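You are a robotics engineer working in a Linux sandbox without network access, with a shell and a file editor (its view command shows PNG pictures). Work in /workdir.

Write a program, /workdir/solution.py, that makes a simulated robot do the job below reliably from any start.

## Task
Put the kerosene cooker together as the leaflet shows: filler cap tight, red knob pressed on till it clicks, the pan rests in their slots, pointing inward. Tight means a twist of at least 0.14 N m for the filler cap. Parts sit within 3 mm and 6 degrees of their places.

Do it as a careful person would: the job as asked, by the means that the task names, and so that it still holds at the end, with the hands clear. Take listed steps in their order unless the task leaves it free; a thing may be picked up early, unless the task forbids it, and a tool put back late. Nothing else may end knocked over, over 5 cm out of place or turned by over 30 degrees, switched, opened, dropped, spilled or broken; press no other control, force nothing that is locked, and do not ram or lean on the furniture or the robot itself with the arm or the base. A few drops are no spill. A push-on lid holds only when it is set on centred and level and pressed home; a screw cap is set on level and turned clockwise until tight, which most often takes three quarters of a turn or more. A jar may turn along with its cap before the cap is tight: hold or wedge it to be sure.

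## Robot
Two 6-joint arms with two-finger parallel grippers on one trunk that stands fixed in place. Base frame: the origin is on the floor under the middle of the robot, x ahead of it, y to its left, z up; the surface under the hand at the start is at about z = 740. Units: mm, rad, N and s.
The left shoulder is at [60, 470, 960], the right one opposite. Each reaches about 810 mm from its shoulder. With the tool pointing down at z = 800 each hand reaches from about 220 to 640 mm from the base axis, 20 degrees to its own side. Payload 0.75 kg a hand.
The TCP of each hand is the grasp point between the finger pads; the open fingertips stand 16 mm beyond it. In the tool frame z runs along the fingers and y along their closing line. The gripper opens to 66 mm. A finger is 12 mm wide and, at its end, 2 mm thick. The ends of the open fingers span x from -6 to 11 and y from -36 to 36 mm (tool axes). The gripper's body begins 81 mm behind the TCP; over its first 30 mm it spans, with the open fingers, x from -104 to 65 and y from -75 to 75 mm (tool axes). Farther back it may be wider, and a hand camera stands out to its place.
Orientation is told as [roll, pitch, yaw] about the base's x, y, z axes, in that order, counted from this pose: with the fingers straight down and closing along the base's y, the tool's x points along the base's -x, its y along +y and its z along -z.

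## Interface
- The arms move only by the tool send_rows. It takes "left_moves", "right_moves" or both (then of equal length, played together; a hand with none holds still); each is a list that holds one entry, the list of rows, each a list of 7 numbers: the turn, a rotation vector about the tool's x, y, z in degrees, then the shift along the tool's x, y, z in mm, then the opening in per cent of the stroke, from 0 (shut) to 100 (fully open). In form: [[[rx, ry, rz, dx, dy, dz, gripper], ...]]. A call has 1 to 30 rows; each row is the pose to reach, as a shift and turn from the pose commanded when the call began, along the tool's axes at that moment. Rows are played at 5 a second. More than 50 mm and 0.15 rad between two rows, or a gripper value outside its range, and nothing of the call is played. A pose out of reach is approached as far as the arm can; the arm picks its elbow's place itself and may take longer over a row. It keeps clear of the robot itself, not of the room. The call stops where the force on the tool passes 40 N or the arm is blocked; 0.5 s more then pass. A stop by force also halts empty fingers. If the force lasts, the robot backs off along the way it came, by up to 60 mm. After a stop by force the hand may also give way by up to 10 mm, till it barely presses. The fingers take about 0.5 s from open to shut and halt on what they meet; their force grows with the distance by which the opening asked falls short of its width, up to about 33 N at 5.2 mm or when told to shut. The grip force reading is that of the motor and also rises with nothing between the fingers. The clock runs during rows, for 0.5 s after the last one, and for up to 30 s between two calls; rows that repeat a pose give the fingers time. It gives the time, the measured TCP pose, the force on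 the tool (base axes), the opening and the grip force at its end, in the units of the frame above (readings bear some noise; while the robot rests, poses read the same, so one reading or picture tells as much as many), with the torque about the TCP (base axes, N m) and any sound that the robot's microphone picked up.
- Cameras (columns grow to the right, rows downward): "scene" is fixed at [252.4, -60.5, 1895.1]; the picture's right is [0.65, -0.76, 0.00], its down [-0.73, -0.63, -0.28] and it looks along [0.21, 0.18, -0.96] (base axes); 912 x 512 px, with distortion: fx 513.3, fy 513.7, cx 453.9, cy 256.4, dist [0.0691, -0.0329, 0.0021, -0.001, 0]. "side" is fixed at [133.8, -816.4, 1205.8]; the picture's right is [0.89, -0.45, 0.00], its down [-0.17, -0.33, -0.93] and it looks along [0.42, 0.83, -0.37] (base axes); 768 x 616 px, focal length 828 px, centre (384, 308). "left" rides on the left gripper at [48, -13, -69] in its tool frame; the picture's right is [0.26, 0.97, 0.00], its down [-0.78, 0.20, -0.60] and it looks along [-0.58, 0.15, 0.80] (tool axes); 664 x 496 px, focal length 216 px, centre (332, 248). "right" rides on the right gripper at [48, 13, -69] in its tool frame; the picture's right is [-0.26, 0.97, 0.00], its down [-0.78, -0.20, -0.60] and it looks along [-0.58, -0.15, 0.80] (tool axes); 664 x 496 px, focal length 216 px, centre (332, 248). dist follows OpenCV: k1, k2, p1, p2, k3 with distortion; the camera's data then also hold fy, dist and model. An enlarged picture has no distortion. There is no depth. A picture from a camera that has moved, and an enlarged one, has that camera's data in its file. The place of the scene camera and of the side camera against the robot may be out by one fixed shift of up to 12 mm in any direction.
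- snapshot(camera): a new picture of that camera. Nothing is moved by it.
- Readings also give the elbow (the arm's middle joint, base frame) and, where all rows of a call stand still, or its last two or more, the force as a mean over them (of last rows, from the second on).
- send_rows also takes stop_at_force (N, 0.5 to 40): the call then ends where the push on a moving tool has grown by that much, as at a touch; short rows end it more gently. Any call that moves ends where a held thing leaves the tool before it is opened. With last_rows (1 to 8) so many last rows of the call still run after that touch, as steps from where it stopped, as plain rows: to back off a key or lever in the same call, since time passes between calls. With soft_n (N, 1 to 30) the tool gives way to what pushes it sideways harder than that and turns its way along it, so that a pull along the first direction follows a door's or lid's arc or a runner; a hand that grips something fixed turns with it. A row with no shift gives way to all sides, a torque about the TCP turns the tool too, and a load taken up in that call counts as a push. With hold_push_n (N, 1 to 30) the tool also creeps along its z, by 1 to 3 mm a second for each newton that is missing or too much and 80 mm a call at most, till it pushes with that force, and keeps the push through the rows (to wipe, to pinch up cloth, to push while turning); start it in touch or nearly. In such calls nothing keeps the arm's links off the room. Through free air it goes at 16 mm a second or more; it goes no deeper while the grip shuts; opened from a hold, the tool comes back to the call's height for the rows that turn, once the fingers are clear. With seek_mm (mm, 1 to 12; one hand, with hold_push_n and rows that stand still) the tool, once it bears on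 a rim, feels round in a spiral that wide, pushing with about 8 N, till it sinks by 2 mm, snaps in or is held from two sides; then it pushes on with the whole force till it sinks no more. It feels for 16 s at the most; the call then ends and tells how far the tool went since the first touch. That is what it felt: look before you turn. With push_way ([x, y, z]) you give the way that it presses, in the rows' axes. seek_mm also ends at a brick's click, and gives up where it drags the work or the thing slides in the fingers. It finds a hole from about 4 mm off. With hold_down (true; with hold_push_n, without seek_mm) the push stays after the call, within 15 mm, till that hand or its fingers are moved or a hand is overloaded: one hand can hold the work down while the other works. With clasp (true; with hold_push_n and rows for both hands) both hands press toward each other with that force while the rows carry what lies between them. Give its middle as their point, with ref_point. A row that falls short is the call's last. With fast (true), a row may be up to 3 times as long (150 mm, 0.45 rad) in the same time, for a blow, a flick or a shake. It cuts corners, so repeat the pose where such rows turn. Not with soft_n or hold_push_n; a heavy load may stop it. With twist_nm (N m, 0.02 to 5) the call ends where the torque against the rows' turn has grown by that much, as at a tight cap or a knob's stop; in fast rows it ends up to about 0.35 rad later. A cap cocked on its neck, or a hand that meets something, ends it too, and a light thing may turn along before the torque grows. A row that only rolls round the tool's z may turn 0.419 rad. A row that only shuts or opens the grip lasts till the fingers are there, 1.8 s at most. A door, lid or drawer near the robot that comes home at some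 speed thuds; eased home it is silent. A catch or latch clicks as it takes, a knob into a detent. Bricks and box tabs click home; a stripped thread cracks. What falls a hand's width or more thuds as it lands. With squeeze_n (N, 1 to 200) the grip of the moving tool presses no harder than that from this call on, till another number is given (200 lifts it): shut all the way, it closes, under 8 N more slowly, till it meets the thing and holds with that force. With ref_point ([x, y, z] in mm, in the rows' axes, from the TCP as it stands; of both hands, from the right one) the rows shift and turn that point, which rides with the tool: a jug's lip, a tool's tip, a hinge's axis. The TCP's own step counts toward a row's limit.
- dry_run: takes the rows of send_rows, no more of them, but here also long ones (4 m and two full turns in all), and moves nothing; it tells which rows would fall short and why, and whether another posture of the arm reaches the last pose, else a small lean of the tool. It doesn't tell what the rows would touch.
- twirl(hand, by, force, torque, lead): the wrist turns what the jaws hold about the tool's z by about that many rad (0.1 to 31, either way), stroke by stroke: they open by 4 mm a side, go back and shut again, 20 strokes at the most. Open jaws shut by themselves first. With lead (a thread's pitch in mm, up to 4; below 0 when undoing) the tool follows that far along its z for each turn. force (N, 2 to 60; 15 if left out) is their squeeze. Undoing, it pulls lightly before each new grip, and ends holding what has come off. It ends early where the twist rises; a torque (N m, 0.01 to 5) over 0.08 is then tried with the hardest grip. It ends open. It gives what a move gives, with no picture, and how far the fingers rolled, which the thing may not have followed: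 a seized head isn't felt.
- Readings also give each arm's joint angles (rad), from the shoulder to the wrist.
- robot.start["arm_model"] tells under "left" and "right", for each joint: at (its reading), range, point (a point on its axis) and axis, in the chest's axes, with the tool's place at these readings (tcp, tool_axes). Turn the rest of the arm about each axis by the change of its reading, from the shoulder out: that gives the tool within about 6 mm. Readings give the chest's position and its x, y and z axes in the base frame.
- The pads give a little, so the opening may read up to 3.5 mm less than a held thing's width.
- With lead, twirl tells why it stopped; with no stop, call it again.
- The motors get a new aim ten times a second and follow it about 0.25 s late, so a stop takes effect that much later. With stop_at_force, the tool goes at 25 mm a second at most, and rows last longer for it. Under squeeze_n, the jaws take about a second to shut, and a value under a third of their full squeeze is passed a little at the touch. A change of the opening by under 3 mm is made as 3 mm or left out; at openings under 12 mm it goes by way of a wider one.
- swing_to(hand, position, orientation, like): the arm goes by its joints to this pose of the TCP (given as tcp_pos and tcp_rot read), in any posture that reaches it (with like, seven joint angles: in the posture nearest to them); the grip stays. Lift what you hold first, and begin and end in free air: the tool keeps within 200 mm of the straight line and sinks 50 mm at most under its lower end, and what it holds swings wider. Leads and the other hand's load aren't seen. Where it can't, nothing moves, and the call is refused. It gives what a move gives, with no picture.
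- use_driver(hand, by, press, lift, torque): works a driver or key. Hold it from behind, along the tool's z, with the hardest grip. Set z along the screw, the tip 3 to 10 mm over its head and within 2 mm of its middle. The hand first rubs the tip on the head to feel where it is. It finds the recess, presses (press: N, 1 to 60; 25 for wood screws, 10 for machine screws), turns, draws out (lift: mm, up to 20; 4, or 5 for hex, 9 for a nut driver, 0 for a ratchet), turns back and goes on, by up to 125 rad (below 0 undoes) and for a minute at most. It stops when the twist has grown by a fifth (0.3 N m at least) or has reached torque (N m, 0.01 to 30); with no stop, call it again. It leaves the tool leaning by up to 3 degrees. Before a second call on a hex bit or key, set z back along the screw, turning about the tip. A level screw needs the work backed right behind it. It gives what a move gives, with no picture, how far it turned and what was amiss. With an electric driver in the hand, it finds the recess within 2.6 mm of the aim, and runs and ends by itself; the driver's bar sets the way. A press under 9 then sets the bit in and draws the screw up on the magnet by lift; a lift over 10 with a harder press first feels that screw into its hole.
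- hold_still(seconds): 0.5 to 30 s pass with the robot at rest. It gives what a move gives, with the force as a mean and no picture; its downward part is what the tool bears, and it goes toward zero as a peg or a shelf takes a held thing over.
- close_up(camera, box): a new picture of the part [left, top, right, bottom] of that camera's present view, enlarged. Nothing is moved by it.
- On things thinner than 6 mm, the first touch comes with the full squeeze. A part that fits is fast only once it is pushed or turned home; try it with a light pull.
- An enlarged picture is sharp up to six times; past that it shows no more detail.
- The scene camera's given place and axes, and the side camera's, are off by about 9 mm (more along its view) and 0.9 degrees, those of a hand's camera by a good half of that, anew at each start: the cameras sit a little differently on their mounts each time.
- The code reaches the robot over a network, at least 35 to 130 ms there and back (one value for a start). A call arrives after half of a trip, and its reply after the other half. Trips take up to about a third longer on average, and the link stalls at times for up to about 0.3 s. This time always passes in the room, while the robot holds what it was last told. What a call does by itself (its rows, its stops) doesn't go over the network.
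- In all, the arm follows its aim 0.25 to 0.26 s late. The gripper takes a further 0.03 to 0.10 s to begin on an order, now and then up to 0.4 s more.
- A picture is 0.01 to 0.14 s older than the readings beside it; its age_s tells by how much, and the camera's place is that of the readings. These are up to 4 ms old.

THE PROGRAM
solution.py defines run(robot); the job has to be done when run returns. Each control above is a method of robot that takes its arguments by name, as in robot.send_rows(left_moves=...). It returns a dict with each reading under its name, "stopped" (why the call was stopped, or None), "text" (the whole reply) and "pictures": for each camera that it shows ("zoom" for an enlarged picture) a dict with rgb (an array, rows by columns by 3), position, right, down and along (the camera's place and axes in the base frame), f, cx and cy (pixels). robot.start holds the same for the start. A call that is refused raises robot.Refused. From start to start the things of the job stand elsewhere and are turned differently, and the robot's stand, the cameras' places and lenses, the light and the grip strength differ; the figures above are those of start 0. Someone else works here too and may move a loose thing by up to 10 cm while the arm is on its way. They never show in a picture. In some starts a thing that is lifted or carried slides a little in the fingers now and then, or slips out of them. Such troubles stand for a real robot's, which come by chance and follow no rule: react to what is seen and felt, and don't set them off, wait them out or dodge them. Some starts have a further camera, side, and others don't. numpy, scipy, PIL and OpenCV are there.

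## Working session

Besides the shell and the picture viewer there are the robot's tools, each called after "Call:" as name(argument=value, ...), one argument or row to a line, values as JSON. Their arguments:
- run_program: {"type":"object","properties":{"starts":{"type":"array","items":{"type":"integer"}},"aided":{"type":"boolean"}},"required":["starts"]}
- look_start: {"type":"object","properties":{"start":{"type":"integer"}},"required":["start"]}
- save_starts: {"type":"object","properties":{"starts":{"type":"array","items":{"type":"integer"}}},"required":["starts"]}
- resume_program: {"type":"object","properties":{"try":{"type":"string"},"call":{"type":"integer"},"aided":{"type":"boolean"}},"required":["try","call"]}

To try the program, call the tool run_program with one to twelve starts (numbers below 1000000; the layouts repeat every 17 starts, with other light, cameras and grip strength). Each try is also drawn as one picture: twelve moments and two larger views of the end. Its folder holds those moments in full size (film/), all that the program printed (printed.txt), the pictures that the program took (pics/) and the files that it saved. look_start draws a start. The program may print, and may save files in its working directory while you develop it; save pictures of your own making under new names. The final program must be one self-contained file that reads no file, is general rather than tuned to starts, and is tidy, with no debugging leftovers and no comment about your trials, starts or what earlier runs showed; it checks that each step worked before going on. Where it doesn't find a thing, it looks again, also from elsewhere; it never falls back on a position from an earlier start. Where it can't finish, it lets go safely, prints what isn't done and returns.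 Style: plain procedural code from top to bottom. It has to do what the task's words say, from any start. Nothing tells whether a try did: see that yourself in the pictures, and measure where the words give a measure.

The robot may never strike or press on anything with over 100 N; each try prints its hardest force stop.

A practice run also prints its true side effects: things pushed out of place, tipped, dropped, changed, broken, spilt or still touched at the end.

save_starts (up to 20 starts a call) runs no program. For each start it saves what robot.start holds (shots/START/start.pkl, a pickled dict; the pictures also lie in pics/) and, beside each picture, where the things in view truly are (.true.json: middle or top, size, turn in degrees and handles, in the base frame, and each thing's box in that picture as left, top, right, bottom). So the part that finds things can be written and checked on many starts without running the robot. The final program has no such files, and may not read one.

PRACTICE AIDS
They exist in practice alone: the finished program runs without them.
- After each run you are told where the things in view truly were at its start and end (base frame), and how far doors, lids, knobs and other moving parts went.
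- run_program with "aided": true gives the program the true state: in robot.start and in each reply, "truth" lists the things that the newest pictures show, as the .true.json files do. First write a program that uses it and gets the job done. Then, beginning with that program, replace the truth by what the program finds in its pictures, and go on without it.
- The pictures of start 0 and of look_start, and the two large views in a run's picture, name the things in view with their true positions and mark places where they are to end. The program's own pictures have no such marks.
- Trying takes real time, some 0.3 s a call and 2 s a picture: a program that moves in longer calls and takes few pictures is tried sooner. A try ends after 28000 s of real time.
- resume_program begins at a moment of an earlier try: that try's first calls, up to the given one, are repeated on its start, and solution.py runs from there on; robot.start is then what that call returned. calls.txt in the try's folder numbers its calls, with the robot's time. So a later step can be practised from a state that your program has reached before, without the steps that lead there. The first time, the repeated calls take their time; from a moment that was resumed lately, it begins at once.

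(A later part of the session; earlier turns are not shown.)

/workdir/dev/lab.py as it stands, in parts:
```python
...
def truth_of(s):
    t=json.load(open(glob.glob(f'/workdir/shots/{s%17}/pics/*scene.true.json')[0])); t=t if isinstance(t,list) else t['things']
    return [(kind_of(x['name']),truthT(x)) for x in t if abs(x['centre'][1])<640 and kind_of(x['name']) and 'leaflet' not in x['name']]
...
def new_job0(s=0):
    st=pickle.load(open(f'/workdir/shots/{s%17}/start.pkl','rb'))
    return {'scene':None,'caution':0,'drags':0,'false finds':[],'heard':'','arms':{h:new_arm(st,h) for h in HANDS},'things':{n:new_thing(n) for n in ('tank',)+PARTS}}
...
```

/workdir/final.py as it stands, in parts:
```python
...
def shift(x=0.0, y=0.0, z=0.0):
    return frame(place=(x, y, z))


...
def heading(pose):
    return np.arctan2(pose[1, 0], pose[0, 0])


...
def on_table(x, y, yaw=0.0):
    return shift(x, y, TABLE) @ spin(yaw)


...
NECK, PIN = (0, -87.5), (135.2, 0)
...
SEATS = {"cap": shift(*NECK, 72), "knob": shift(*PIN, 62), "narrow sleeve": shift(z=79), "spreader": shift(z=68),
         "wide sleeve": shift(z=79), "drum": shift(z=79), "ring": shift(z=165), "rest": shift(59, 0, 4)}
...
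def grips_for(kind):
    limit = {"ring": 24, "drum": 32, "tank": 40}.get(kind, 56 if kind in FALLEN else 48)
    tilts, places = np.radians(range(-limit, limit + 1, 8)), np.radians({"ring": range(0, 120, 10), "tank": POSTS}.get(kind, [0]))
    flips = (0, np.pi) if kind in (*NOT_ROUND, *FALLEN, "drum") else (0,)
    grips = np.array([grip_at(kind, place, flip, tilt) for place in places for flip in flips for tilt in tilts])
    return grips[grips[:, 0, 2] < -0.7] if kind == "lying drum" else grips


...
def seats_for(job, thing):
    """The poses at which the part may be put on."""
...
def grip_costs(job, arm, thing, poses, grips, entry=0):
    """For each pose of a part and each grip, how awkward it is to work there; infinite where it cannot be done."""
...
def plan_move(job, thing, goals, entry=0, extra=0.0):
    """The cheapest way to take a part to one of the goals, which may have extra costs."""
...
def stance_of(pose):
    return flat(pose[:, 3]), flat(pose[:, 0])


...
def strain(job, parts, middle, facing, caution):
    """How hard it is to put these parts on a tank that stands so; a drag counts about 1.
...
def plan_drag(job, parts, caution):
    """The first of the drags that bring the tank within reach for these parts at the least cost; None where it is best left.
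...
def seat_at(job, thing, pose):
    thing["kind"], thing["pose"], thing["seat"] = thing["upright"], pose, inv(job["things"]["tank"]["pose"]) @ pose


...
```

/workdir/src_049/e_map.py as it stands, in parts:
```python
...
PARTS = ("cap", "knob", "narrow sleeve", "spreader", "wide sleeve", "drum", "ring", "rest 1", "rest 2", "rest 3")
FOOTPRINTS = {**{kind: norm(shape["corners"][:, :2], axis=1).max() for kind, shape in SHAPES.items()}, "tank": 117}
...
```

```bash
cd /workdir && cat src/i_mount.py; cat dev/b.sh; cat dev/lab.py; ls dev tmp | head -120
```

```text
# ---------------------------------------------------------------- mounting
# For some kinds: the height above the seat to which the hand takes the part, and how much higher it may be let go.

LAST_WAY = {"cap": (4.5, 3.6), "knob": (3, 3.6), "ring": (0, 7), "rest": (0, 5.2)}
ASIDE = ((0, 0), (1.8, 0), (-1.6, 0), (0, 1.5), (0, -1.5))


def insert(job, arm, bearer, seat):
    """Carry the held part to its seat and let it down; where it is held up on a rim, try again a little aside."""
    thing = arm["holds"]
    entries, (stop, drop) = ENTRIES[thing["kind"]], LAST_WAY.get(thing["kind"], (-1, 3.6))
    travel(job, arm, goal_of(arm, bearer, seat, entries[0] + 40), watchful=True)
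    look(job, arm, bearer)
    for height in entries[:-1]:
        align(job, arm, bearer, seat, height + 10, 2)
    for back, side in ASIDE:
        aim = shift(*(inv(bearer["pose"]) @ tool_pose(arm))[:2, :2] @ (back + 0.9 * (thing["kind"] == "knob"), side)) @ seat
        align(job, arm, bearer, aim, entries[-1] + 9, 1.6)
        creep(job, arm, goal_of(arm, bearer, aim, stop), working_point(arm), 1.2)
        look(job, arm, bearer)
        above = -miss_of(arm, goal_of(arm, bearer, aim, stop), working_point(arm))[0][2]
        say("\nabove %.1f" % above, tr(job["robot"], thing["kind"].split()[0]) * int(above > 3.6))  # DEBUG
        if above < drop:
            return
    raise Trouble(f"the {thing['name']} does not go down")


def screw_down(job, arm, cap, offset):
    """Turn the cap clockwise, in strokes that keep the hand clear of the posts, till the twist rises twice running."""
    middle, stops = arm["aim"], 0
    back, forth = np.clip((-0.6, 0.6), *[0.98 * bound[5] - arm["joints"][5] for bound in BOUNDS])
    for stroke in range(32):
        stopped = send(job, arm, between(arm["aim"], middle @ spin(forth), 5), twist_nm=0.2)
        stops = stops + 1 if "torque" in str(stopped) else 0
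        say("stroke", stroke, stops, arm["width"])  # DEBUG
        if not holds_firmly(arm, cap):
            raise Trouble("the cap left the fingers")
        if stops == 2:
            return True
        set_opening(job, arm, HOLDS["cap"][2])
        send(job, arm, between(arm["aim"], middle @ spin(back), 5, 0.14))
        put(job, cap, shift(z=-np.clip(cap["seat"][2, 3] - SEATS["cap"][2, 3], 0, (forth - back) / np.pi)) @ cap["pose"])
        if stroke % 2:
            align(job, arm, job["things"]["tank"], offset @ spin(back), 1, 2)
            drive(job, arm, [arm["joints"]])
            middle = arm["aim"] @ spin(-back)
        set_opening(job, arm, 0)
    return False


def press_home(job, arm, knob):
    """Press on the knob's middle with the shut fingertips (their lower edge, if they slant), harder and harder, till it clicks."""
    tip, sag = (2.5 - 5.5 * np.clip(tool_pose(arm)[2, 0] / 0.06, -1, 1), 0, 16), arm["sag"]
    pose = shift(*moved(knob["pose"], (0, 0, 22))) @ frame(tool_pose(arm)[:3, :3]) @ inv(shift(*tip))
    set_opening(job, arm, 0)
    settle(job, arm, shift(z=12) @ pose, 1.5, tip)
    creep(job, arm, shift(z=3) @ pose, tip, 1.5)
    for force in range(8, 31, 2):
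        if "snap" in job["heard"] or norm(miss_of(arm, pose, tip)[0] * (1, 1, 0.8)) > 6.5:
            break
        press(job, arm, pose, tip, force)
        say("press", arm["push"], miss_of(arm, pose, tip)[0])  # DEBUG
    arm["sag"] = sag
    glide(job, arm, lifted(arm, tool_pose(arm), 20), 8)
    set_opening(job, arm, 66)
    return "snap" in job["heard"]


def check_seat(job, arm, thing, leeway):
    """Look at a part that was put on; gives whether it sits as it should, and its step from there, or None if it is not seen."""
    picture = look(job, arm, bearer_of(job, thing), doubtful=with_mounted(job, thing))
    pose = measure(job, arm, picture, thing)
    if pose is None or pose[2, 3] < thing["pose"][2, 3] - 8:
        return False, None
    off = step_of(inv(thing["pose"]) @ pose)
    say("\nSEATED", thing["name"], leeway, off * (57, 57, 57, 1, 1, 1))  # DEBUG
    size = FOOTPRINTS[thing["kind"]]
    limits = leeway * np.array([min(2.3 / size, 0.08), 0.09, 3, 2.3 + size / 70])
    return ((norm(off[:2]), abs(off[2]), norm(off[3:5]), off[5]) < limits).all(), off


def note_seat(job, thing, right, off):
    """Enter such a finding in the map; tells whether the part sits right."""
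    if off is None:
        for lost in with_mounted(job, thing):
            lost["seat"], lost["pose"], lost["done"] = None, None, False
    else:
        put(job, thing, thing["pose"] @ pose_of(off * ((0, 0, 1, 1, 1, 0) if right else 1)))
    return right


def seat_at(job, thing, pose):
    thing["kind"], thing["pose"], thing["seat"] = thing["upright"], pose, inv(job["things"]["tank"]["pose"]) @ pose


def still_sits(job, thing):
    """Go and look at a part on the cooker; a bad finding is dropped if two further views both speak against it."""
    arm, findings = nearest_arm(job, job["things"]["tank"]["pose"][:3, 3]), []
    park_arms(job, but=arm)
    for turn in (0, -0.75, 0.75):
        travel(job, arm, viewpoint(job, arm, thing, turn), 66)
        findings.append(check_seat(job, arm, thing, 1.5))
        if findings[-1][0] == (turn == 0):
            return note_seat(job, thing, *findings[0])
    return note_seat(job, thing, *findings[-1])


def covered(job, name):
    """Whether a later part of the burner, or the ring, is on the cooker."""
    return any(job["things"][later]["seat"] is not None for later in PARTS[PARTS.index(name) + 1:7])


def review(job):
    """Check that the parts that sit loosely on the cooker have stayed in place, but for those that later ones hide."""
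    things = job["things"]
    for name in PARTS[6 if things["ring"]["done"] else 3 if covered(job, "narrow sleeve") else 2:]:
        things[name]["done"] = things[name]["done"] and still_sits(job, things[name])


def mount(job, thing, plan):
    """Pick a part up, put it on, make it fast and check it; a cap that is on its neck already is only tightened."""
    bearer, arm, kind, job["heard"] = bearer_of(job, thing), plan["arm"], thing["kind"], ""
    say("\n==== mount", thing["name"], arm["hand"], "%.1f" % plan["cost"], "tilt %.0f" % np.degrees(np.arccos(min(1, -plan["grip"][2, 2]))))  # DEBUG
    if kind == "cap" and thing["seat"] is not None:
        seat = inv(bearer["pose"]) @ plan["goal"]
        take(job, arm, thing, inv(thing["pose"]) @ plan["goal"] @ plan["grip"])
    else:
        pick_up(job, thing, plan)
        plan = plan_move(job, thing, seats_for(job, thing), ENTRIES[kind][0])
        if not np.isfinite(plan["cost"]):
            raise Trouble(f"the {thing['name']} sits awry in the fingers")
        seat = inv(bearer["pose"]) @ plan["goal"]
        insert(job, arm, bearer, seat)
        thing["grip"] = arm["holds"] = None
        seat_at(job, thing, shift(z=6 * (kind == "cap")) @ bearer["pose"] @ seat)
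    fast = kind != "cap" or screw_down(job, arm, thing, seat @ grip_at("cap", 0, 0, 0))
    release(job, arm, HOLDS[kind][2], kind)
    if kind == "knob":
        fast = press_home(job, arm, thing)
    seat_at(job, thing, bearer["pose"] @ seat)
    thing["done"] = fast
    thing["done"] &= note_seat(job, thing, *check_seat(job, arm, thing, 1))


# ---------------------------------------------------------------- the job

def to_do(job):
    return [job["things"][name] for name in PARTS if not job["things"][name]["done"]]


def make_room(job, thing, seat):
    """Take a part nearer to the arm that serves its seat; if it is hemmed in, take a neighbour away."""
    place = thing["pose"][:3, 3]
    neighbours = [other for other in standing(job, but=[thing, job["things"]["tank"]])
                  if other["seat"] is None and norm(other["pose"][:3, 3] - place) < 130 + FOOTPRINTS[other["kind"]]]
    for other in [thing] + sorted(neighbours, key=lambda other: norm(other["pose"][:3, 3] - place) - FOOTPRINTS[other["kind"]]):
        inspect(job, other)
        plan = plan_aside(job, other, nearest_arm(job, seat[:3, 3])["shoulder"], 430, [(*place[:2], 110, 0)] * (other is not thing))
        if np.isfinite(plan["cost"]) and norm(plan["goal"][:3, 3] - other["pose"][:3, 3]) > 30:
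            return move_part(job, other, plan)
    raise Trouble(f"the {thing['name']} cannot be reached")


def advance(job, thing):
    """Do the next thing that this part needs: uncover its seat, bring the tank within reach, right it, hand it over, or mount it."""
    things, number = job["things"], PARTS.index(thing["name"])
    for later in [things[name] for name in PARTS[:number:-1] if things[name]["seat"] is not None and thing["upright"] != "rest"]:
        later["done"] = False
        move_part(job, later, plan_aside(job, later, nearest_arm(job, later["pose"][:3, 3])["shoulder"], 430))
    if things["ring"]["seat"] is None:
        drag = plan_drag(job, [things[name] for name in PARTS[number:6 if number < 6 else None]], job["caution"])
        if drag:
            return drag_tank(job, drag)
    goals = seats_for(job, thing)
    if thing["kind"] == "ring" and job["caution"] < 3 and not rests_in_reach(job, goals[0]):
        job["caution"] += 1
        return None
    inspect(job, thing)
    if thing["kind"] in FALLEN:
        plan = plan_hand_over(job, thing, goals, FALLEN[thing["kind"]][0])
    else:
        plan = plan_move(job, thing, goals, ENTRIES[thing["kind"]][0])
        if np.isfinite(plan["cost"]):
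            job["caution"] = job["drags"] = 0
            return mount(job, thing, plan)
    if not np.isfinite(plan["cost"]):
        plan = plan_hand_over(job, thing, goals, thing["kind"])
    if np.isfinite(plan["cost"]):
        return move_part(job, thing, plan)
    job["caution"] = min(job["caution"] + 1, 3)
    return make_room(job, thing, goals[0]) if job["caution"] == 3 else None


def free_hands(job):
    """Stand on the table what the hands still hold, and open them."""
    for arm in job["arms"].values():
        thing, arm["sag"] = arm["holds"], np.zeros(6)
        if thing and holds_firmly(arm, thing):
            move_part(job, thing, plan_aside(job, thing, (tool_pose(arm) @ thing["grip"])[:3, 3], 0))
        elif thing:
            thing["pose"] = thing["grip"] = arm["holds"] = None
        if arm["opening"] == 0:
            set_opening(job, arm, arm["width"] + 16)


def take_stock(job, thing):
    """Free the hands and find everything anew.

    If this part is not seen on the table, it may be hidden on its seat by later ones, or have fallen onto it;
    failing that, follow up even a faint likeness.
    """
    free_hands(job)
    survey(job)
    search_from_above(job)
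    if job["things"]["tank"]["pose"] is None:
        raise Trouble("the tank is not to be found")
    review(job)
    if thing["pose"] is None and thing is to_do(job)[0]:
        for seat in seats_for(job, thing)[:3 if thing["upright"] == "rest" else 1]:
            seat_at(job, thing, shift(z=6 * (thing["upright"] == "cap")) @ seat)
            thing["done"] = (covered(job, thing["name"]) or still_sits(job, thing)) and thing["kind"] not in ("cap", "knob")
            if thing["pose"] is not None:
                return
        park_arms(job)
        suspect(thing)
        find_parts(job, enlarged_picture(job, "scene", job["scene"]), thing["may be"], 0.02)
        thing["patience"] -= 3 if thing["pose"] is not None else 8
        if thing["pose"] is None:
            raise Trouble(f"the {thing['name']} is not to be found")


def run(robot):
    """Put the parts on in the leaflet's order; after a setback, take stock and go on while the part's patience lasts."""
    robot = Logged(robot)  # DEBUG
    job = {"robot": robot, "scene": None, "heard": "", "caution": 0, "drags": 0, "false finds": [],
           "arms": {hand: new_arm(robot.start, hand) for hand in HANDS}, "things": {name: new_thing(name) for name in ("tank",) + PARTS}}
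    unsure, setbacks = True, (Trouble, robot.Refused, ValueError)
    if RESUME: job = resumed(robot, *RESUME)  # DEBUG
    while to_do(job) and to_do(job)[0]["patience"] > 0:
        thing = to_do(job)[0]
        thing["patience"] -= 1
        checkpoint(job); robot.save()  # DEBUG
        try:
            if unsure or thing["pose"] is None:
                take_stock(job, thing)
            else:
                advance(job, thing)
            unsure = False
            if thing["done"] and (thing["kind"] == "drum" or not to_do(job)):
                review(job)
        except setbacks as trouble:
            print(f"Setback with the {thing['name']}: {trouble}.")
            say("\nTROUBLE", robot.n, trouble)  # DEBUG
            unsure = True
            suspect(thing)
            if debug_stop(job): return  # DEBUG
    for finish in (free_hands, park_arms):
        try:
            finish(job)
        except setbacks as trouble:
            print(f"Setback at the end: {trouble}.")
    robot.save()  # DEBUG
    if to_do(job):
        print("Not done:", ", ".join(thing["name"] for thing in to_do(job)))
#!/bin/bash
# b.sh MAXTROUBLES [run call] : debug build of the whole program
cd /workdir; R=None; [ -n "$2" ] && R="('$2',$3)"
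(cat src/[a-y]_*.py; echo; cat dev/logger.py; echo "MAXTROUBLES=$1; RESUME=$R") > solution.py; python3 -m py_compile solution.py
import sys,glob,json,pickle,time,os
SRC='/workdir/src/'
for _f in sorted(glob.glob(SRC+'[a-y]_*.py')): exec(compile(open(_f).read(),_f,'exec'),globals())
np.set_printoptions(suppress=True,precision=2,linewidth=200)
def loadpic(f):
    c=json.load(open(f[:-4]+'.json')); c['rgb']=cv2.imread(f)[:,:,::-1].copy(); p=picture_of(c); p['rgb']=c['rgb']; p['file']=f; return p
def loadrun(d):
    log=pickle.load(open(d+'/log.pkl','rb')); fs=sorted(f for f in glob.glob(d+'/pics/*.png') if not f.split('/')[-1].startswith('000')); fs.sort(key=lambda f:int(f.split('/')[-1].split('_')[0])); k=max(len(fs)-sum(len(e['pics']) for e in log),0)
    for e in log:
        for cam in e['pics']:
            e['file']=fs[k]; k+=1
    return log
def readT(r,h): return frame(Rotation.from_euler('xyz',r[h+'_tcp_rot']).as_matrix()@np.diag([-1.,1,-1]),r[h+'_tcp_pos'])
KINDS=[('tank','tank'),('cap','cap'),('knob','knob'),('narrow','narrow sleeve'),('spreader','spreader'),('wide','wide sleeve'),('drum','drum'),('ring','ring'),('rest','rest')]
def kind_of(name):
    for a,b in KINDS:
        if a in name: return b
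def truthT(t):
    T=on_table(t['centre'][0],t['centre'][1],np.radians(t['yaw']))
    return T@shift(-14.5) if 'tank' in t['name'] else T
def draw(p,bodies,others=(),k=1,im=None,col=(0,255,255),gamma=.65):
    if im is None: im=cv2.resize(((rgb_of(p)[:,:,::-1]/255.)**gamma*255).astype(np.uint8),None,fx=k,fy=k,interpolation=cv2.INTER_CUBIC)
    m=edge_marks(p,bodies,others,1500)
    for u,c in zip(pixels(p,m['points']),m['contrast']): cv2.circle(im,(int((u[0]*k-.5)*16),int((u[1]*k-.5)*16)),10,col if norm(c)>.25 else (255,128,0),-1,cv2.LINE_AA,4)
    return im
def truth_of(s):
    t=json.load(open(glob.glob(f'/workdir/shots/{s%17}/pics/*scene.true.json')[0])); t=t if isinstance(t,list) else t['things']
    return [(kind_of(x['name']),truthT(x)) for x in t if abs(x['centre'][1])<640 and kind_of(x['name']) and 'leaflet' not in x['name']]
def loadmosaic(d):
    m=pickle.load(open(d+'/mosaic.pkl','rb')); m['light']=tint_of(cv2.imread(d+'/mosaic.png')[:,:,::-1].astype(np.float32)/180); m['blurred']={}; m['shading']=1; m['view']=inv(m['pose']); m['fingers']=[]; sp=pixels(m,moved(m['view'],table_grid()[40:-40,15:-40])); m['white']=np.percentile(sample(m,sp,2)[in_view(m,sp)],60,axis=0); m['edges']=sharp_edges(m); return m
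def rgb_of(p): L=p['light']; return np.clip((np.exp((L+L.mean(-1,keepdims=True))/2)-.1)*180,0,255)
def say(*a): pass
def remember(*a): pass
def new_job0(s=0):
    st=pickle.load(open(f'/workdir/shots/{s%17}/start.pkl','rb'))
    return {'scene':None,'caution':0,'drags':0,'false finds':[],'heard':'','arms':{h:new_arm(st,h) for h in HANDS},'things':{n:new_thing(n) for n in ('tank',)+PARTS}}
def true_job(s):
    job=new_job0(s); i=0
    for k,T in truth_of(s):
        if k=='rest': i+=1
        job['things'][k+' %d'%i if k=='rest' else k]['pose']=T
    job['top']=ConvexHull([(240,-640),(900,-640),(900,640),(240,640)]).equations
    return job
class Replay:
    def __init__(s,d,n=0):
        s.log=loadrun(d); s.i=[i for i,e in enumerate(s.log) if e['name']=='snapshot' and e['args']['camera']=='scene'][n]
    def nxt(s,**k):
        e=s.log[s.i]; s.i+=1; c=list(e['pics'])[0]; return {'pictures':{c:dict(e['pics'][c],rgb=cv2.imread(e['file'])[:,:,::-1].copy())}}
    snapshot=close_up=nxt
def mosaic_of(d,n=0): return enlarged_picture({'robot':Replay(d,n)},'scene')
def scatter(sets,title='',size=(330,400)):
    W,H=size; im=np.full((H,W,3),255,np.uint8); X=np.concatenate([s[0] for s in sets]); Y=np.concatenate([s[1] for s in sets])
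    if not len(X): return im
    x0,x1,y0,y1=X.min(),X.max()+1e-6,Y.min(),Y.max()+1e-6
    P=lambda x,y:(int(35+(x-x0)/(x1-x0)*(W-45)),int(H-20-(y-y0)/(y1-y0)*(H-40)))
    def ticks(a,b):
        st=10**np.floor(np.log10((b-a)/2.5)); st*=(1 if (b-a)/st<8 else 2 if (b-a)/st<14 else 5); return np.arange(np.ceil(a/st)*st,b,st)
    for t in ticks(x0,x1): cv2.line(im,P(t,y0),P(t,y1),(220,220,220)); cv2.putText(im,'%g'%round(t,4),(P(t,y0)[0]-10,H-5),0,.35,(0,0,0))
    for t in ticks(y0,y1): cv2.line(im,P(x0,t),P(x1,t),(220,220,220)); cv2.putText(im,'%g'%round(t,4),(2,P(x0,t)[1]+3),0,.35,(0,0,0))
    for xs,ys,c in sets:
        for x,y in zip(xs,ys): cv2.circle(im,P(x,y),2,c,-1)
    cv2.putText(im,title,(40,14),0,.5,(0,0,0)); return im

VERB=False
dev:
b.sh
base0.py
build.sh
bundle.py
ed.py
final.sh
kin0.py
lab.py
logger.py
s.sh
shapes0.py
show.py
surv.py
t.py
v.sh
vis0.py
x1.py
x2.py
x3.py
x32.py
x33.py
x37.py
x4.py
x5.py
x6.py
x7.py
x8.py

tmp:
X.pkl
a.txt
a1.py
a10.py
a11.py
a12.py
a13.py
a2.py
a3.py
a4.py
a5.py
a6.py
a7.py
a8.py
a9.py
absent.py
b.txt
b1.py
b2.py
b3.py
b4.py
b5.py
b6.py
b7.py
b8.py
box.py
capturn.py
d16.py
drops.py
e.py
e40.py
e40b.py
e41.py
e42.py
el.py
err.pkl
err2.pkl
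fing.py
fing2.py
fing3.py
finger.pkl
gr1.py
gr2.py
gripeval.py
gripeval2.py
gripeval3.py
j.py
j16.pkl
kn.py
kn2.py
kn3.py
knobs.py
lag.npy
lag.py
lag2.py
lag3.py
lay.py
m.png
m1.png
mont.py
o.txt
o1.txt
o2.txt
osc.py
ov.py
ov0.png
ov1.png
ov10.png
ov11.png
ov2.png
ov3.png
ov4.png
ov5.png
ov6.png
ov7.png
ov8.png
ov9.png
p1.txt
p108.py
p108b.py
p108c.py
p2.txt
pol.py
q.py
r1.txt
r2.txt
ring6.py
ring7.py
ring8.py
ring9.py
```

```bash
cd /workdir && cat > tmp/p218.py <<'EOF'
exec(open('/workdir/dev/lab.py').read())
print('PIN',PIN,'NECK',NECK, FOOTPRINTS)
def mk(s,items):
    job=new_job0(s); i=0
    for k,(x,y,yaw) in items:
        T=on_table(x,y,np.radians(yaw))
        if k=='tank': T=T@shift(-14.5)
        if k=='rest': i+=1
        job['things'][k+' %d'%i if k=='rest' else k]['pose']=T
    job['top']=ConvexHull([(215,-640),(900,-640),(900,640),(215,640)]).equations
    return job
items=[('tank',(327,-84,-177)),('narrow sleeve',(273,-341,112)),('spreader',(471,-209,0)),('wide sleeve',(387,-489,0)),('drum',(524,-352,0)),('ring',(490,227,92)),('rest',(306,378,77)),('rest',(255,205,8)),('rest',(337,241,-128)),('knob',(672,-135,-112))]
job=mk(218,items); T=job['things']
seat_at(job,T['cap'],T['tank']['pose']@SEATS['cap']); T['cap']['done']=True
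print(T['tank']['pose'][:2,3], (T['tank']['pose']@SEATS['knob'])[:3,3])
knob=T['knob']; goals=seats_for(job,knob)
for c in range(4):
    job['caution']=c
    print(c,[np.isfinite(grip_costs(job,a,knob,goals,grips_for('knob'),12)).sum() for a in job['arms'].values()], plan_move(job,knob,goals,12)['cost'])
    parts=[T[n] for n in PARTS[1:6]]
    print(' strain',strain(job,parts,*stance_of(T['tank']['pose']),c))
    d=plan_drag(job,parts,c); print(' drag',d and (d['arm']['hand'],d['way'],d['passed'][-1][:2,3],np.degrees(heading(d['passed'][-1]))))
EOF
python3 tmp/p218.py; grep -n "def inside_top" -A8 src/e_map.py; grep -n "def find_top" -A30 src/e_map.py
```

```text
PIN (135.2, 0) NECK (0, -87.5) {'tank': 117, 'cap': np.float64(17.000000000000004), 'knob': np.float64(10.600000000000001), 'narrow sleeve': np.float64(20.000000000000004), 'spreader': np.float64(21.000000000000004), 'wide sleeve': np.float64(29.000000000000004), 'drum': np.float64(48.00000000000001), 'ring': np.float64(94.00000000000001), 'rest': np.float64(31.400636936215164), 'lying cap': np.float64(19.213393806034404), 'upturned cap': np.float64(17.024640338856493), 'lying knob': np.float64(14.0006437149636), 'upturned knob': np.float64(10.627811932693605), 'lying narrow sleeve': np.float64(41.8373191009793), 'lying wide sleeve': np.float64(44.952915394038605), 'lying drum': np.float64(62.288762958996), 'upended rest': np.float64(18.200274723201304), 'left-side rest': np.float64(35.59845502265512), 'right-side rest': np.float64(35.59845502265512)}
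[341.48 -83.24] [206.47 -90.32 802.  ]
0 [np.int64(2), np.int64(9)] 6.116381113803882
 strain 2.5
 drag None
1 [np.int64(10), np.int64(14)] 6.116381113803882
 strain 7.5
 drag None
2 [np.int64(12), np.int64(16)] 6.116381113803882
 strain 12.5
 drag None
3 [np.int64(12), np.int64(16)] 6.116381113803882
 strain 17.5
 drag None
94:def inside_top(job, places):
95-    """How far places lie inside the table's outline."""
96-    return -(places[..., :2] @ job["top"][:, :2].T + job["top"][:, 2]).max(-1)
97-
98-
99-def off_leaflet(x, y, z):
100-    """How far points are from the room at the back of the table in which the leaflet stands."""
101-    return np.maximum(np.maximum(685 + 0.4 * (z - TABLE) - x, -80 - y), z - 1010)
102-
86:def find_top(job, picture):
87-    """Note the outline of the table top."""
88-    grid = table_grid()
89-    light = sample(picture, pixels(picture, moved(picture["view"], grid)), 2)
90-    _, labels, stats, _ = cv2.connectedComponentsWithStats((norm(light - picture["white"], axis=2) < 0.5).astype(np.uint8))
91-    job["top"] = ConvexHull(grid[labels == 1 + stats[1:, 4].argmax(), :2]).equations
92-
93-
94-def inside_top(job, places):
95-    """How far places lie inside the table's outline."""
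96-    return -(places[..., :2] @ job["top"][:, :2].T + job["top"][:, 2]).max(-1)
97-
98-
99-def off_leaflet(x, y, z):
100-    """How far points are from the room at the back of the table in which the leaflet stands."""
101-    return np.maximum(np.maximum(685 + 0.4 * (z - TABLE) - x, -80 - y), z - 1010)
102-
103-
104-def busy_places(job, picture, kind):
105-    """Places on the table, 4 mm apart, where there is room for this kind of thing and more than the bare top shows."""
106-    grid = table_grid()
107-    probes = moved(picture["view"], grid + (70 * (kind == "ring"), 0, 0.8 * SHAPES[kind]["middle"][2]))
108-    spots = pixels(picture, probes)
109-    busy = (norm(sample(picture, spots, 2) - picture["white"], axis=2) > 0.6).astype(np.uint8)
110-    busy = (cv2.dilate(busy, np.ones((3, 3))) > 0) & in_view(picture, spots, 30) & (off_leaflet(*grid.T).T > -25)
111-    for other in standing(job):
112-        busy &= norm(grid[..., :2] - other["pose"][:2, 3], axis=2) > FOOTPRINTS[other["kind"]]
113-    hidden = np.isfinite(cast(picture["fingers"] + bodies_of(standing(job), picture["view"]), unit(probes[busy]))[0])
114-    return grid[busy][~hidden & (inside_top(job, grid[busy]) > 0), :2]
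115-
116-
```

```bash
cd /workdir && sed -n 1,85p src/e_map.py; cat tmp/lay.py | head -60; nproc; python3 - <<'EOF'
exec(open('/workdir/dev/lab.py').read())
for k,T in truth_of(218): print(k,(T@shift(14.5*(k=='tank')))[:2,3],round(np.degrees(heading(T))))
EOF
```

```text
# ---------------------------------------------------------------- the map
# A thing has a name, a kind and a pose; while it is in doubt how it lies, it may be any of a list of kinds.
# A mounted one has a seat on the tank, a held one a grip in the tool.

PARTS = ("cap", "knob", "narrow sleeve", "spreader", "wide sleeve", "drum", "ring", "rest 1", "rest 2", "rest 3")
FOOTPRINTS = {**{kind: norm(shape["corners"][:, :2], axis=1).max() for kind, shape in SHAPES.items()}, "tank": 117}
OBLONG = ("rest", *[kind for kind in FALLEN if "upturned" not in kind])
NOT_ROUND = ("tank", "ring", *OBLONG)
ALL_TURNS = np.radians(np.arange(-180, 180, 4))


def new_thing(name):
    kind = name.rstrip(" 123")
    return {"name": name, "upright": kind, "kind": kind, "may be": [kind], "in doubt": kind == "rest",
            "pose": None, "seat": None, "grip": None, "done": False, "toll": 3.0 if name == "ring" else 1.2, "patience": 32}


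def suspect(thing):
    """Allow that a part has fallen over."""
    thing["may be"], thing["in doubt"] = [kind for kind in SHAPES if kind.endswith(thing["upright"])], True


def among(thing, things):
    return any(thing is other for other in things)


def standing(job, but=()):
    """The things that are on the map and in no hand."""
    return [thing for thing in job["things"].values() if thing["pose"] is not None and thing["grip"] is None and not among(thing, but)]


def with_mounted(job, thing):
    """A thing and what it bears: the tank all that is mounted, the ring its rests."""
    return [thing] + [other for other in job["things"].values()
                      if other["seat"] is not None and (thing["kind"] == "tank" or bearer_of(job, other) is thing)]


def bearer_of(job, thing):
    return job["things"]["ring" if thing["upright"] == "rest" else "tank"]


def model_of(job, thing):
    """The bodies of a thing and of what is mounted on it, in its own frame."""
    return [(SHAPES[other["kind"]], np.eye(4) if other is thing else other["seat"]) for other in with_mounted(job, thing)]


def bodies_of(things, view):
    return [(SHAPES[thing["kind"]], view @ thing["pose"]) for thing in things]


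def put(job, thing, pose):
    """Enter a thing's pose in the map; what it bears goes with it."""
    tank, change = job["things"]["tank"], None if thing["pose"] is None else pose @ inv(thing["pose"])
    for other in with_mounted(job, thing):
        other["pose"] = pose if other is thing else pose @ other["seat"] if thing is tank else change @ other["pose"]
        if other["seat"] is not None:
            other["seat"] = inv(tank["pose"]) @ other["pose"]


def table_grid():
    return np.stack(np.meshgrid(np.arange(200, 860, 4.0), np.arange(-650, 650, 4.0), TABLE), -1)[:, :, 0]


def enlarged_picture(job, camera, view=None):
    """The table as a camera sees it, three times as large, put together from close-ups of equal brightness."""
    whole = job["robot"].snapshot(camera=camera)["pictures"][camera]
    size, plain = np.array(whole["rgb"].shape[1::-1]), picture_of(whole)
    view = inv(plain["pose"]) if view is None else view
    spots = pixels(plain, moved(view, table_grid()[::4, ::4].reshape(-1, 3)))
    canvas = np.zeros((*(3 * size[::-1]), 3), np.float32)
    for cell in np.ndindex(3, 3):
        left, top, right, bottom = box = [int(value) for edge in (0.01, 0.35) for value in (0.32 * np.array(cell) + edge) * size]
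        if ((spots > box[:2]) & (spots < box[2:])).all(1).sum() > 40:
            tile = job["robot"].close_up(camera=camera, box=box)["pictures"]["zoom"]
            gain = np.percentile(whole["rgb"][top:bottom, left:right], 70) / np.percentile(tile["rgb"], 70)
            scale = 3 * plain["f"] / tile["f"]
            offset = 3 * plain["centre"] - 0.5 - scale * (np.array([tile["cx"], tile["cy"]]) - 0.5)
            cv2.warpAffine(np.float32(gain * tile["rgb"]), np.c_[np.eye(2) * scale, offset], canvas.shape[1::-1], canvas,
                           cv2.INTER_LINEAR, cv2.BORDER_TRANSPARENT)
    picture = picture_of(dict(whole, rgb=canvas, f=3 * plain["f"], cx=3 * whole["cx"], cy=3 * whole["cy"]))
    spots = pixels(picture, moved(view, table_grid()[40:-40, 15:-40]))
    white = np.percentile(sample(picture, spots, 2)[in_view(picture, spots)], 60, axis=0)
    return dict(picture, view=view, fingers=[], white=white, edges=sharp_edges(picture))


exec(open('/workdir/dev/lab.py').read())
def top(job,label,k=.36):
    im=np.full((int(700*k),int(1340*k),3),255,np.uint8); P=lambda x,y:(int((670-y)*k),int((850-x)*k))
    for a in job['arms'].values():
        for r in (550,690): cv2.circle(im,P(*a['shoulder'][:2]),int(r*k),(255,200,200) if r>600 else (150,220,150),1)
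    e=job['top']; g=table_grid()[::3,::3].reshape(-1,3); m=abs(inside_top(job,g))<7
    for p in g[m]: cv2.circle(im,P(*p[:2]),1,(150,150,150),-1)
    for t in standing(job):
        for x,y,r,z in columns_of([t]): cv2.circle(im,P(x,y),max(int(r*k),1),{'cap':(0,160,220),'knob':(0,0,255),'spreader':(200,0,200),'tank':(0,120,0)}.get(t['kind'],(0,0,0)),1,cv2.LINE_AA)
    cv2.putText(im,label,(4,16),0,.6,(0,0,255),2); cv2.rectangle(im,(0,0),im.shape[1::-1],(0,0,0)); return im
if __name__=='__main__':
    ims=[]
    for s in range(17):
        job=true_job(s); ims.append(top(job,str(s)))
    ims+= [0*ims[0]]*3
    cv2.imwrite('tmp/m.png',np.vstack([np.hstack(ims[i:i+4]) for i in range(0,20,4)]))
2
tank [422. -26.] -180
narrow sleeve [ 273. -341.] 112
spreader [ 471. -209.] -64
wide sleeve [ 387. -489.] -79
drum [ 524. -352.] 70
ring [490. 227.] 92
rest [306. 378.] 77
rest [255. 205.] 8
rest [337. 241.] -128
cap [ 373. -349.] -168
knob [ 672. -135.] -112
```

```bash
cd /workdir && cat src/d_arm.py
```

```text
# ---------------------------------------------------------------- arms
# Joints: waist, shoulder, elbow, forearm roll, wrist pitch, wrist roll; all zero is the arm stretched along x.

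AXES = np.eye(3)[[2, 1, 1, 0, 1, 0]]
FLANGE = spin(np.pi / 2, (0, 1, 0))
LOWEST, HIGHEST = np.array([-2.4, -2.6, 0.4, -1.4, 0.27, -2.85]), np.array([2.4, -0.17, 2.55, 1.4, 2.1, 2.85])
BOUNDS = LOWEST - 0.15, HIGHEST + (0.08, 0.08, 0.08, 0.08, 0.08, 0.15)
SLACK = np.array([0.006, 0.011, 0.005, 0, 0, 0.005])
STIFFNESS = np.array([60, 120, 100, 40, 40, 10]) * 1000.0
FIXED_ERRORS = np.r_[0.015, 0.03, 0.04, 0.03, 0.04, 0.04, 0.02, 0.04, 0.04, [0.01] * 3, [1.5] * 3, 0.004, 0.004, 0.015, 15, 15, 3]
LOCAL_ERRORS = np.r_[[0.006] * 3, [1.5] * 3]


class Trouble(Exception):
    """A step did not go as planned."""


def new_arm(start, hand):
    model = start["arm_model"][hand]
    shoulder, elbow, wrist = np.array(model["point"])[[1, 3, 5]]
    arm = {"hand": hand, "shoulder": shoulder + start["chest position"],
           "links": norm([elbow - shoulder, wrist - elbow, model["tcp"] - wrist], axis=1),
           "opening": 66.0, "sag": np.zeros(6), "holds": None,
           "errors": np.zeros(27), "doubt": np.diag(np.r_[FIXED_ERRORS, LOCAL_ERRORS] ** 2), "looked from": np.zeros(6)}
    take_reading(arm, start)
    arm["aim"] = arm["read"]
    arm["mount"], arm["fitted"] = inv(picture_of(start["pictures"][hand])["pose"]) @ arm["read"], 0.5
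    return arm


def take_reading(arm, reply):
    hand = arm["hand"]
    turn = Rotation.from_euler("xyz", reply[hand + "_tcp_rot"]).as_matrix() @ np.diag([-1, 1, -1])
    arm["read"], arm["width"] = frame(turn, reply[hand + "_tcp_pos"]), reply[hand + "_grip_width"]
    arm["joints"], arm["push"] = joints_for(arm, arm["read"]), reply[hand + "_wrist_force"][2]


def chain(arm, joints):
    """The frames of the six joints, and last the tool's pose."""
    frames, pose = [], shift(*arm["shoulder"])
    for turn, length in zip(rotation(AXES * np.reshape(joints, (6, 1))), (0, 0, *arm["links"][:2], 0, 0)):
        pose = pose @ frame(turn, (length, 0, 0))
        frames.append(pose)
    return np.array(frames + [pose @ shift(arm["links"][2]) @ FLANGE])


def joints_for(arm, poses):
    """The joints for a pose or a stack of poses; out of reach the elbow comes out straight."""
    upper, fore, hand = arm["links"]
    x, y, z = np.moveaxis(poses[..., :3, 3] - hand * poses[..., :3, 2] - arm["shoulder"], -1, 0)
    span = np.sqrt(x * x + y * y + z * z)
    elbow = np.arccos(np.clip((span ** 2 - upper ** 2 - fore ** 2) / (2 * upper * fore), -1, 1))
    waist = np.arctan2(y, x)
    shoulder = -np.arcsin(z / span) - np.arctan2(fore * np.sin(elbow), upper + fore * np.cos(elbow))
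    forearm = Rotation.from_euler("ZY", np.stack([waist, shoulder + elbow], -1).reshape(-1, 2)).as_matrix()
    rest = forearm.reshape(poses[..., :3, :3].shape).swapaxes(-1, -2) @ poses[..., :3, :3] @ FLANGE[:3, :3].T
    return np.stack([waist, shoulder, elbow, np.arctan2(rest[..., 1, 0], -rest[..., 2, 0]),
                     np.arccos(np.clip(rest[..., 0, 0], -1, 1)), np.arctan2(rest[..., 0, 1], rest[..., 0, 2])], -1)


def true_joints(arm, poses):
    return joints_for(arm, shift(*-arm["errors"][18:21]) @ poses)


def joint_steps(frames, place):
    """How each joint turns the tool and moves this place on it, along the base's axes."""
    axes = np.einsum("ijk,ik->ij", frames[:6, :3, :3], AXES)
    return np.c_[axes, np.cross(axes, place - frames[:6, :3, 3])].T


def error_basis(arm, joints):
    """How the arm's unknown errors move the tool, as a step along the tool's axes.

    They are the joints' zeros, their give under gravity, the tool's mount, the map's place, and a local remainder.
    """
    frames = chain(arm, joints)
    tool = frames[6]
    by_joint, levers = joint_steps(frames, tool[:3, 3]), joint_steps(frames, moved(tool, (0, 0, -130)))[5] / 400
    by_map = np.eye(6)
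    by_map[3:, :3] = np.cross(np.eye(3), tool[:3, 3] - (450, 0, TABLE)).T
    to_tool = np.kron(np.eye(2), tool[:3, :3].T)
    return np.c_[to_tool @ np.c_[by_joint, (by_joint * levers)[:, [1, 2, 4]]], np.eye(6), to_tool @ by_map, to_tool]


def kept_errors(arm, joints):
    """The share of each error that carries over from the last look to these joints."""
    apart = norm((joints - arm["looked from"]) * (1, 1, 1, 1, 1, 0.5))
    return np.r_[np.ones(21), np.full(6, np.exp(-apart))]


def error_at(arm, joints):
    return pose_of(error_basis(arm, joints) @ (arm["errors"] * kept_errors(arm, joints)))


def tool_pose(arm):
    """Where the tool truly is."""
    return arm["read"] @ error_at(arm, arm["joints"])


def reading_for(arm, pose):
    """The joints as they read when the tool truly is at this pose."""
    joints = true_joints(arm, pose)
    for _ in range(3):
        joints = joints_for(arm, pose @ inv(error_at(arm, np.clip(joints, *BOUNDS))))
    return joints


def send(job, arm, aims, **options):
    """Play these aims, with the arm's opening; gives why the robot stopped, or None."""
    hand = arm["hand"]
    for first in range(0, len(aims), 30):
        steps = [step_of(inv(arm["aim"]) @ aim) for aim in aims[first:first + 30]]
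        rows = [[*np.degrees(step[:3]), *step[3:], arm["opening"] / 0.66] for step in steps]
        reply = job["robot"].send_rows(**{hand + "_moves": [np.clip(rows, -1e4, [1e4] * 6 + [100]).tolist()]}, **options)
        take_reading(arm, reply)
        job["heard"] += str(reply.get("heard"))
        stopped = reply["stopped"] or next((key for key in reply if "out of reach" in key), None)
        arm["aim"] = arm["read"] if stopped else aims[first + len(steps) - 1]
        if stopped:
            return stopped
    return None


def between(first, last, mm, angle=0.1):
    """Poses on the straight way from the first to the last, at most so far apart; the first is left out."""
    step = step_of(inv(first) @ last)
    count = int(max(norm(step[3:]) / mm, norm(step[:3]) / angle)) + 1
    return list(first @ pose_of(np.outer(np.arange(1, count + 1) / count, step)))


def drive(job, arm, course, **options):
    """Take the arm through these joint readings, leading each joint by its sag and by its friction's slack."""
    aims, before, far = [arm["aim"]], arm["joints"], norm(course[-1] - arm["joints"]) > 0.2
    for joints in course:
        reach = norm(chain(arm, joints)[4, :2, 3] - arm["shoulder"][:2])
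        lead = arm["sag"] + np.clip((joints - before) / 0.002, -1, 1) * SLACK
        lead += np.array([0, -0.012, -0.006, 0, 0, 0]) * max(reach - 350, 0) / 220
        aims += between(aims[-1], chain(arm, np.clip(joints + lead, *BOUNDS))[6], 45, 0.14)
        before = joints
    stopped = send(job, arm, aims[1:], **options)
    if stopped:
        raise Trouble(f"the {arm['hand']} arm stopped: {stopped}")
    arm["sag"] = np.clip(arm["sag"] + (0.8 if far else 0.35) * (before - arm["joints"]), -0.1, 0.1)


def glide(job, arm, goal, mm=20, **options):
    """Move the tool straight to a true pose."""
    drive(job, arm, [reading_for(arm, pose) for pose in between(tool_pose(arm), goal, mm)], **options)


def miss_of(arm, goal, point):
    """How far a point that rides with the tool is from where the goal puts it (base axes), and the angle that is left."""
    pose = tool_pose(arm)
    return moved(goal, point) - moved(pose, point), norm(step_of(inv(pose) @ goal)[:3])


def settle(job, arm, goal, mm=1.5, point=(0, 0, 0), tries=8):
    """Move to a true pose in free air, and correct till the point is that near sideways."""
    joints = reading_for(arm, goal)
    if abs(joints - np.clip(joints, *BOUNDS)).max() > 0.03:
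        raise Trouble(f"the {arm['hand']} hand cannot reach its place")
    for attempt in range(tries):
        miss, angle = miss_of(arm, goal, point)
        if norm(miss * (1, 1, 0.5)) < mm * (1 + attempt / tries) and angle < 0.012 * (1 + mm):
            break
        if miss[2] < 0 and arm["push"] > 14:
            raise Trouble(f"the {arm['hand']} hand meets something on its way down")
        glide(job, arm, goal)


def creep(job, arm, goal, point, mm):
    """Sink to a true pose in short steps that keep the point within so many mm of its line; ends early where it is held up."""
    heights, forces, sag = [], [], arm["sag"]
    while True:
        miss, _ = miss_of(arm, goal, point)
        heights.append(-miss[2])
        forces.append(arm["push"])
        say("c", miss, forces[-1])  # DEBUG
        if heights[-1] < 0.7:
            return
        patience = 4 if min(forces[-2:]) > np.median(forces) + 3.5 else 9
        if len(heights) > patience and max(heights[-patience - 1:]) - heights[-1] < 1.2:
            arm["sag"] = sag
            return
        step = 2.0 if norm(miss[:2]) < mm else 0.9
        drive(job, arm, [reading_for(arm, shift(z=heights[-1] - step) @ goal)])


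def press(job, arm, goal, point, force):
    """Bend the joints one step further toward a downward push of this force at a point, and keep it on the goal's line."""
    frames = chain(arm, arm["joints"])
    down = (arm["push"] - force) * joint_steps(frames, moved(frames[6], point))[5] / STIFFNESS
    aside = reading_for(arm, shift(*miss_of(arm, goal, point)[0][:2]) @ tool_pose(arm)) - arm["joints"]
    send(job, arm, between(arm["aim"], chain(arm, joints_for(arm, arm["aim"]) + 0.55 * down + 0.4 * aside)[6], 3))


def set_opening(job, arm, mm, **options):
    arm["opening"] = float(np.clip(mm, 0, 66))
    return send(job, arm, [arm["aim"]], **options)
```

```bash
cd /workdir && cat dev/logger.py; ls -d runs/04[0-8]_*/states.pkl | wc -l; python3 - <<'EOF'
exec(open('/workdir/dev/lab.py').read())
s=pickle.load(open('runs/048_start155/states.pkl','rb')); print(type(s), list(s)[:10] if isinstance(s,dict) else len(s))
EOF
```

```text
import pickle, time
np.set_printoptions(suppress=True,precision=1,linewidth=250)
SAID=open('said.txt','w'); LOOKS={}
def say(*a): print(*a,end=' | ',file=SAID,flush=True)
def remember(job,arm,picture):
    v=view_of(arm); LOOKS[job['robot'].n]=dict(hand=arm['hand'],view=v,mount=arm['mount'],width=arm['width'],tool=tool_pose(arm),read=arm['read'],held=(arm['holds']['kind'],arm['holds']['grip']) if arm['holds'] else None,things=[(t['kind'],t['pose']) for t in standing(job)])
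class Logged:
    def __init__(s,robot): s.robot=robot; s.start=robot.start if 'left' in robot.start['pictures'] and 'right' in robot.start['pictures'] else pickle.load(open('/workdir/shots/15/start.pkl','rb')); s.Refused=robot.Refused; s.log=[]; s.r=robot.start; s.truth=robot.start.get('truth'); s.tag=None; s.n=0; ROBOT.append(s)
    def __getattr__(s,name):
        def call(**k):
            r=getattr(s.robot,name)(**k); s.n+=1
            if 't' in r: s.r=r
            if r.get('truth'): s.truth=r['truth']
            for key in r:
                if 'sound' in key or 'heard' in key or 'micro' in key: say('SOUND',s.n,key,r[key])
            if r.get('stopped'): say('STOP',s.n,r['stopped'])
            s.log.append(dict(n=s.n,name=name,tag=s.tag,args=k,reply={a:b for a,b in r.items() if a!='pictures'},pics={c:{a:b for a,b in p.items() if a!='rgb'} for c,p in r['pictures'].items()}))
            return r
        return call
    def save(s): pickle.dump(s.log,open('log.pkl','wb')); pickle.dump(LOOKS,open('looks.pkl','wb'))
def new_job(robot):
    return {'robot':robot,'scene':None,'heard':'','arms':{h:new_arm(robot.start,h) for h in HANDS},'things':{n:new_thing(n) for n in ('tank',)+PARTS}}
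import copy,traceback
STATES={}
def checkpoint(job):
    STATES[job['robot'].n+job.get('base',0)]=copy.deepcopy({k:(v if k!='arms' else {h:dict(a) for h,a in v.items()}) for k,v in job.items() if k!='robot'}); pickle.dump(STATES,open('states.pkl','wb')); say('\nCHECKPOINT',job['robot'].n+job.get('base',0))
def resumed(robot,run,n):
    import glob
    job=pickle.load(open(glob.glob('/workdir/runs/'+run+'*/states.pkl')[0],'rb'))[n]; job['robot']=robot; job['base']=n; job.setdefault('heard',''); job.setdefault('drags',0); [take_reading(a,robot.robot.start) for a in job['arms'].values() if a['hand']+'_tcp_pos' in robot.robot.start]; return job
def tr(robot,word): return [(t['centre'],t['yaw'],t['tilt'],t['foot_top_z']) for t in robot.truth or [] if word in t['name']]
def rep(r): say({k:v for k,v in r.items() if k not in('pictures','text','truth') and not k.startswith(('left','chest')) and 'joint' not in k and 'elbow' not in k})

TROUBLES=[0]
def debug_stop(job):
    TROUBLES[0]+=1; job['robot'].save(); return TROUBLES[0]>=MAXTROUBLES
VERB=False
_run=run
def run(robot):
    try: _run(robot)
    except Exception:
        say('\nTROUBLE CRASH',traceback.format_exc()[-300:].replace('\n',' ')); print(traceback.format_exc()); ROBOT[0].save()
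ROBOT=[]
88
<class 'dict'> [0, 35, 57, 183, 238, 287, 323, 326, 340, 397]
```

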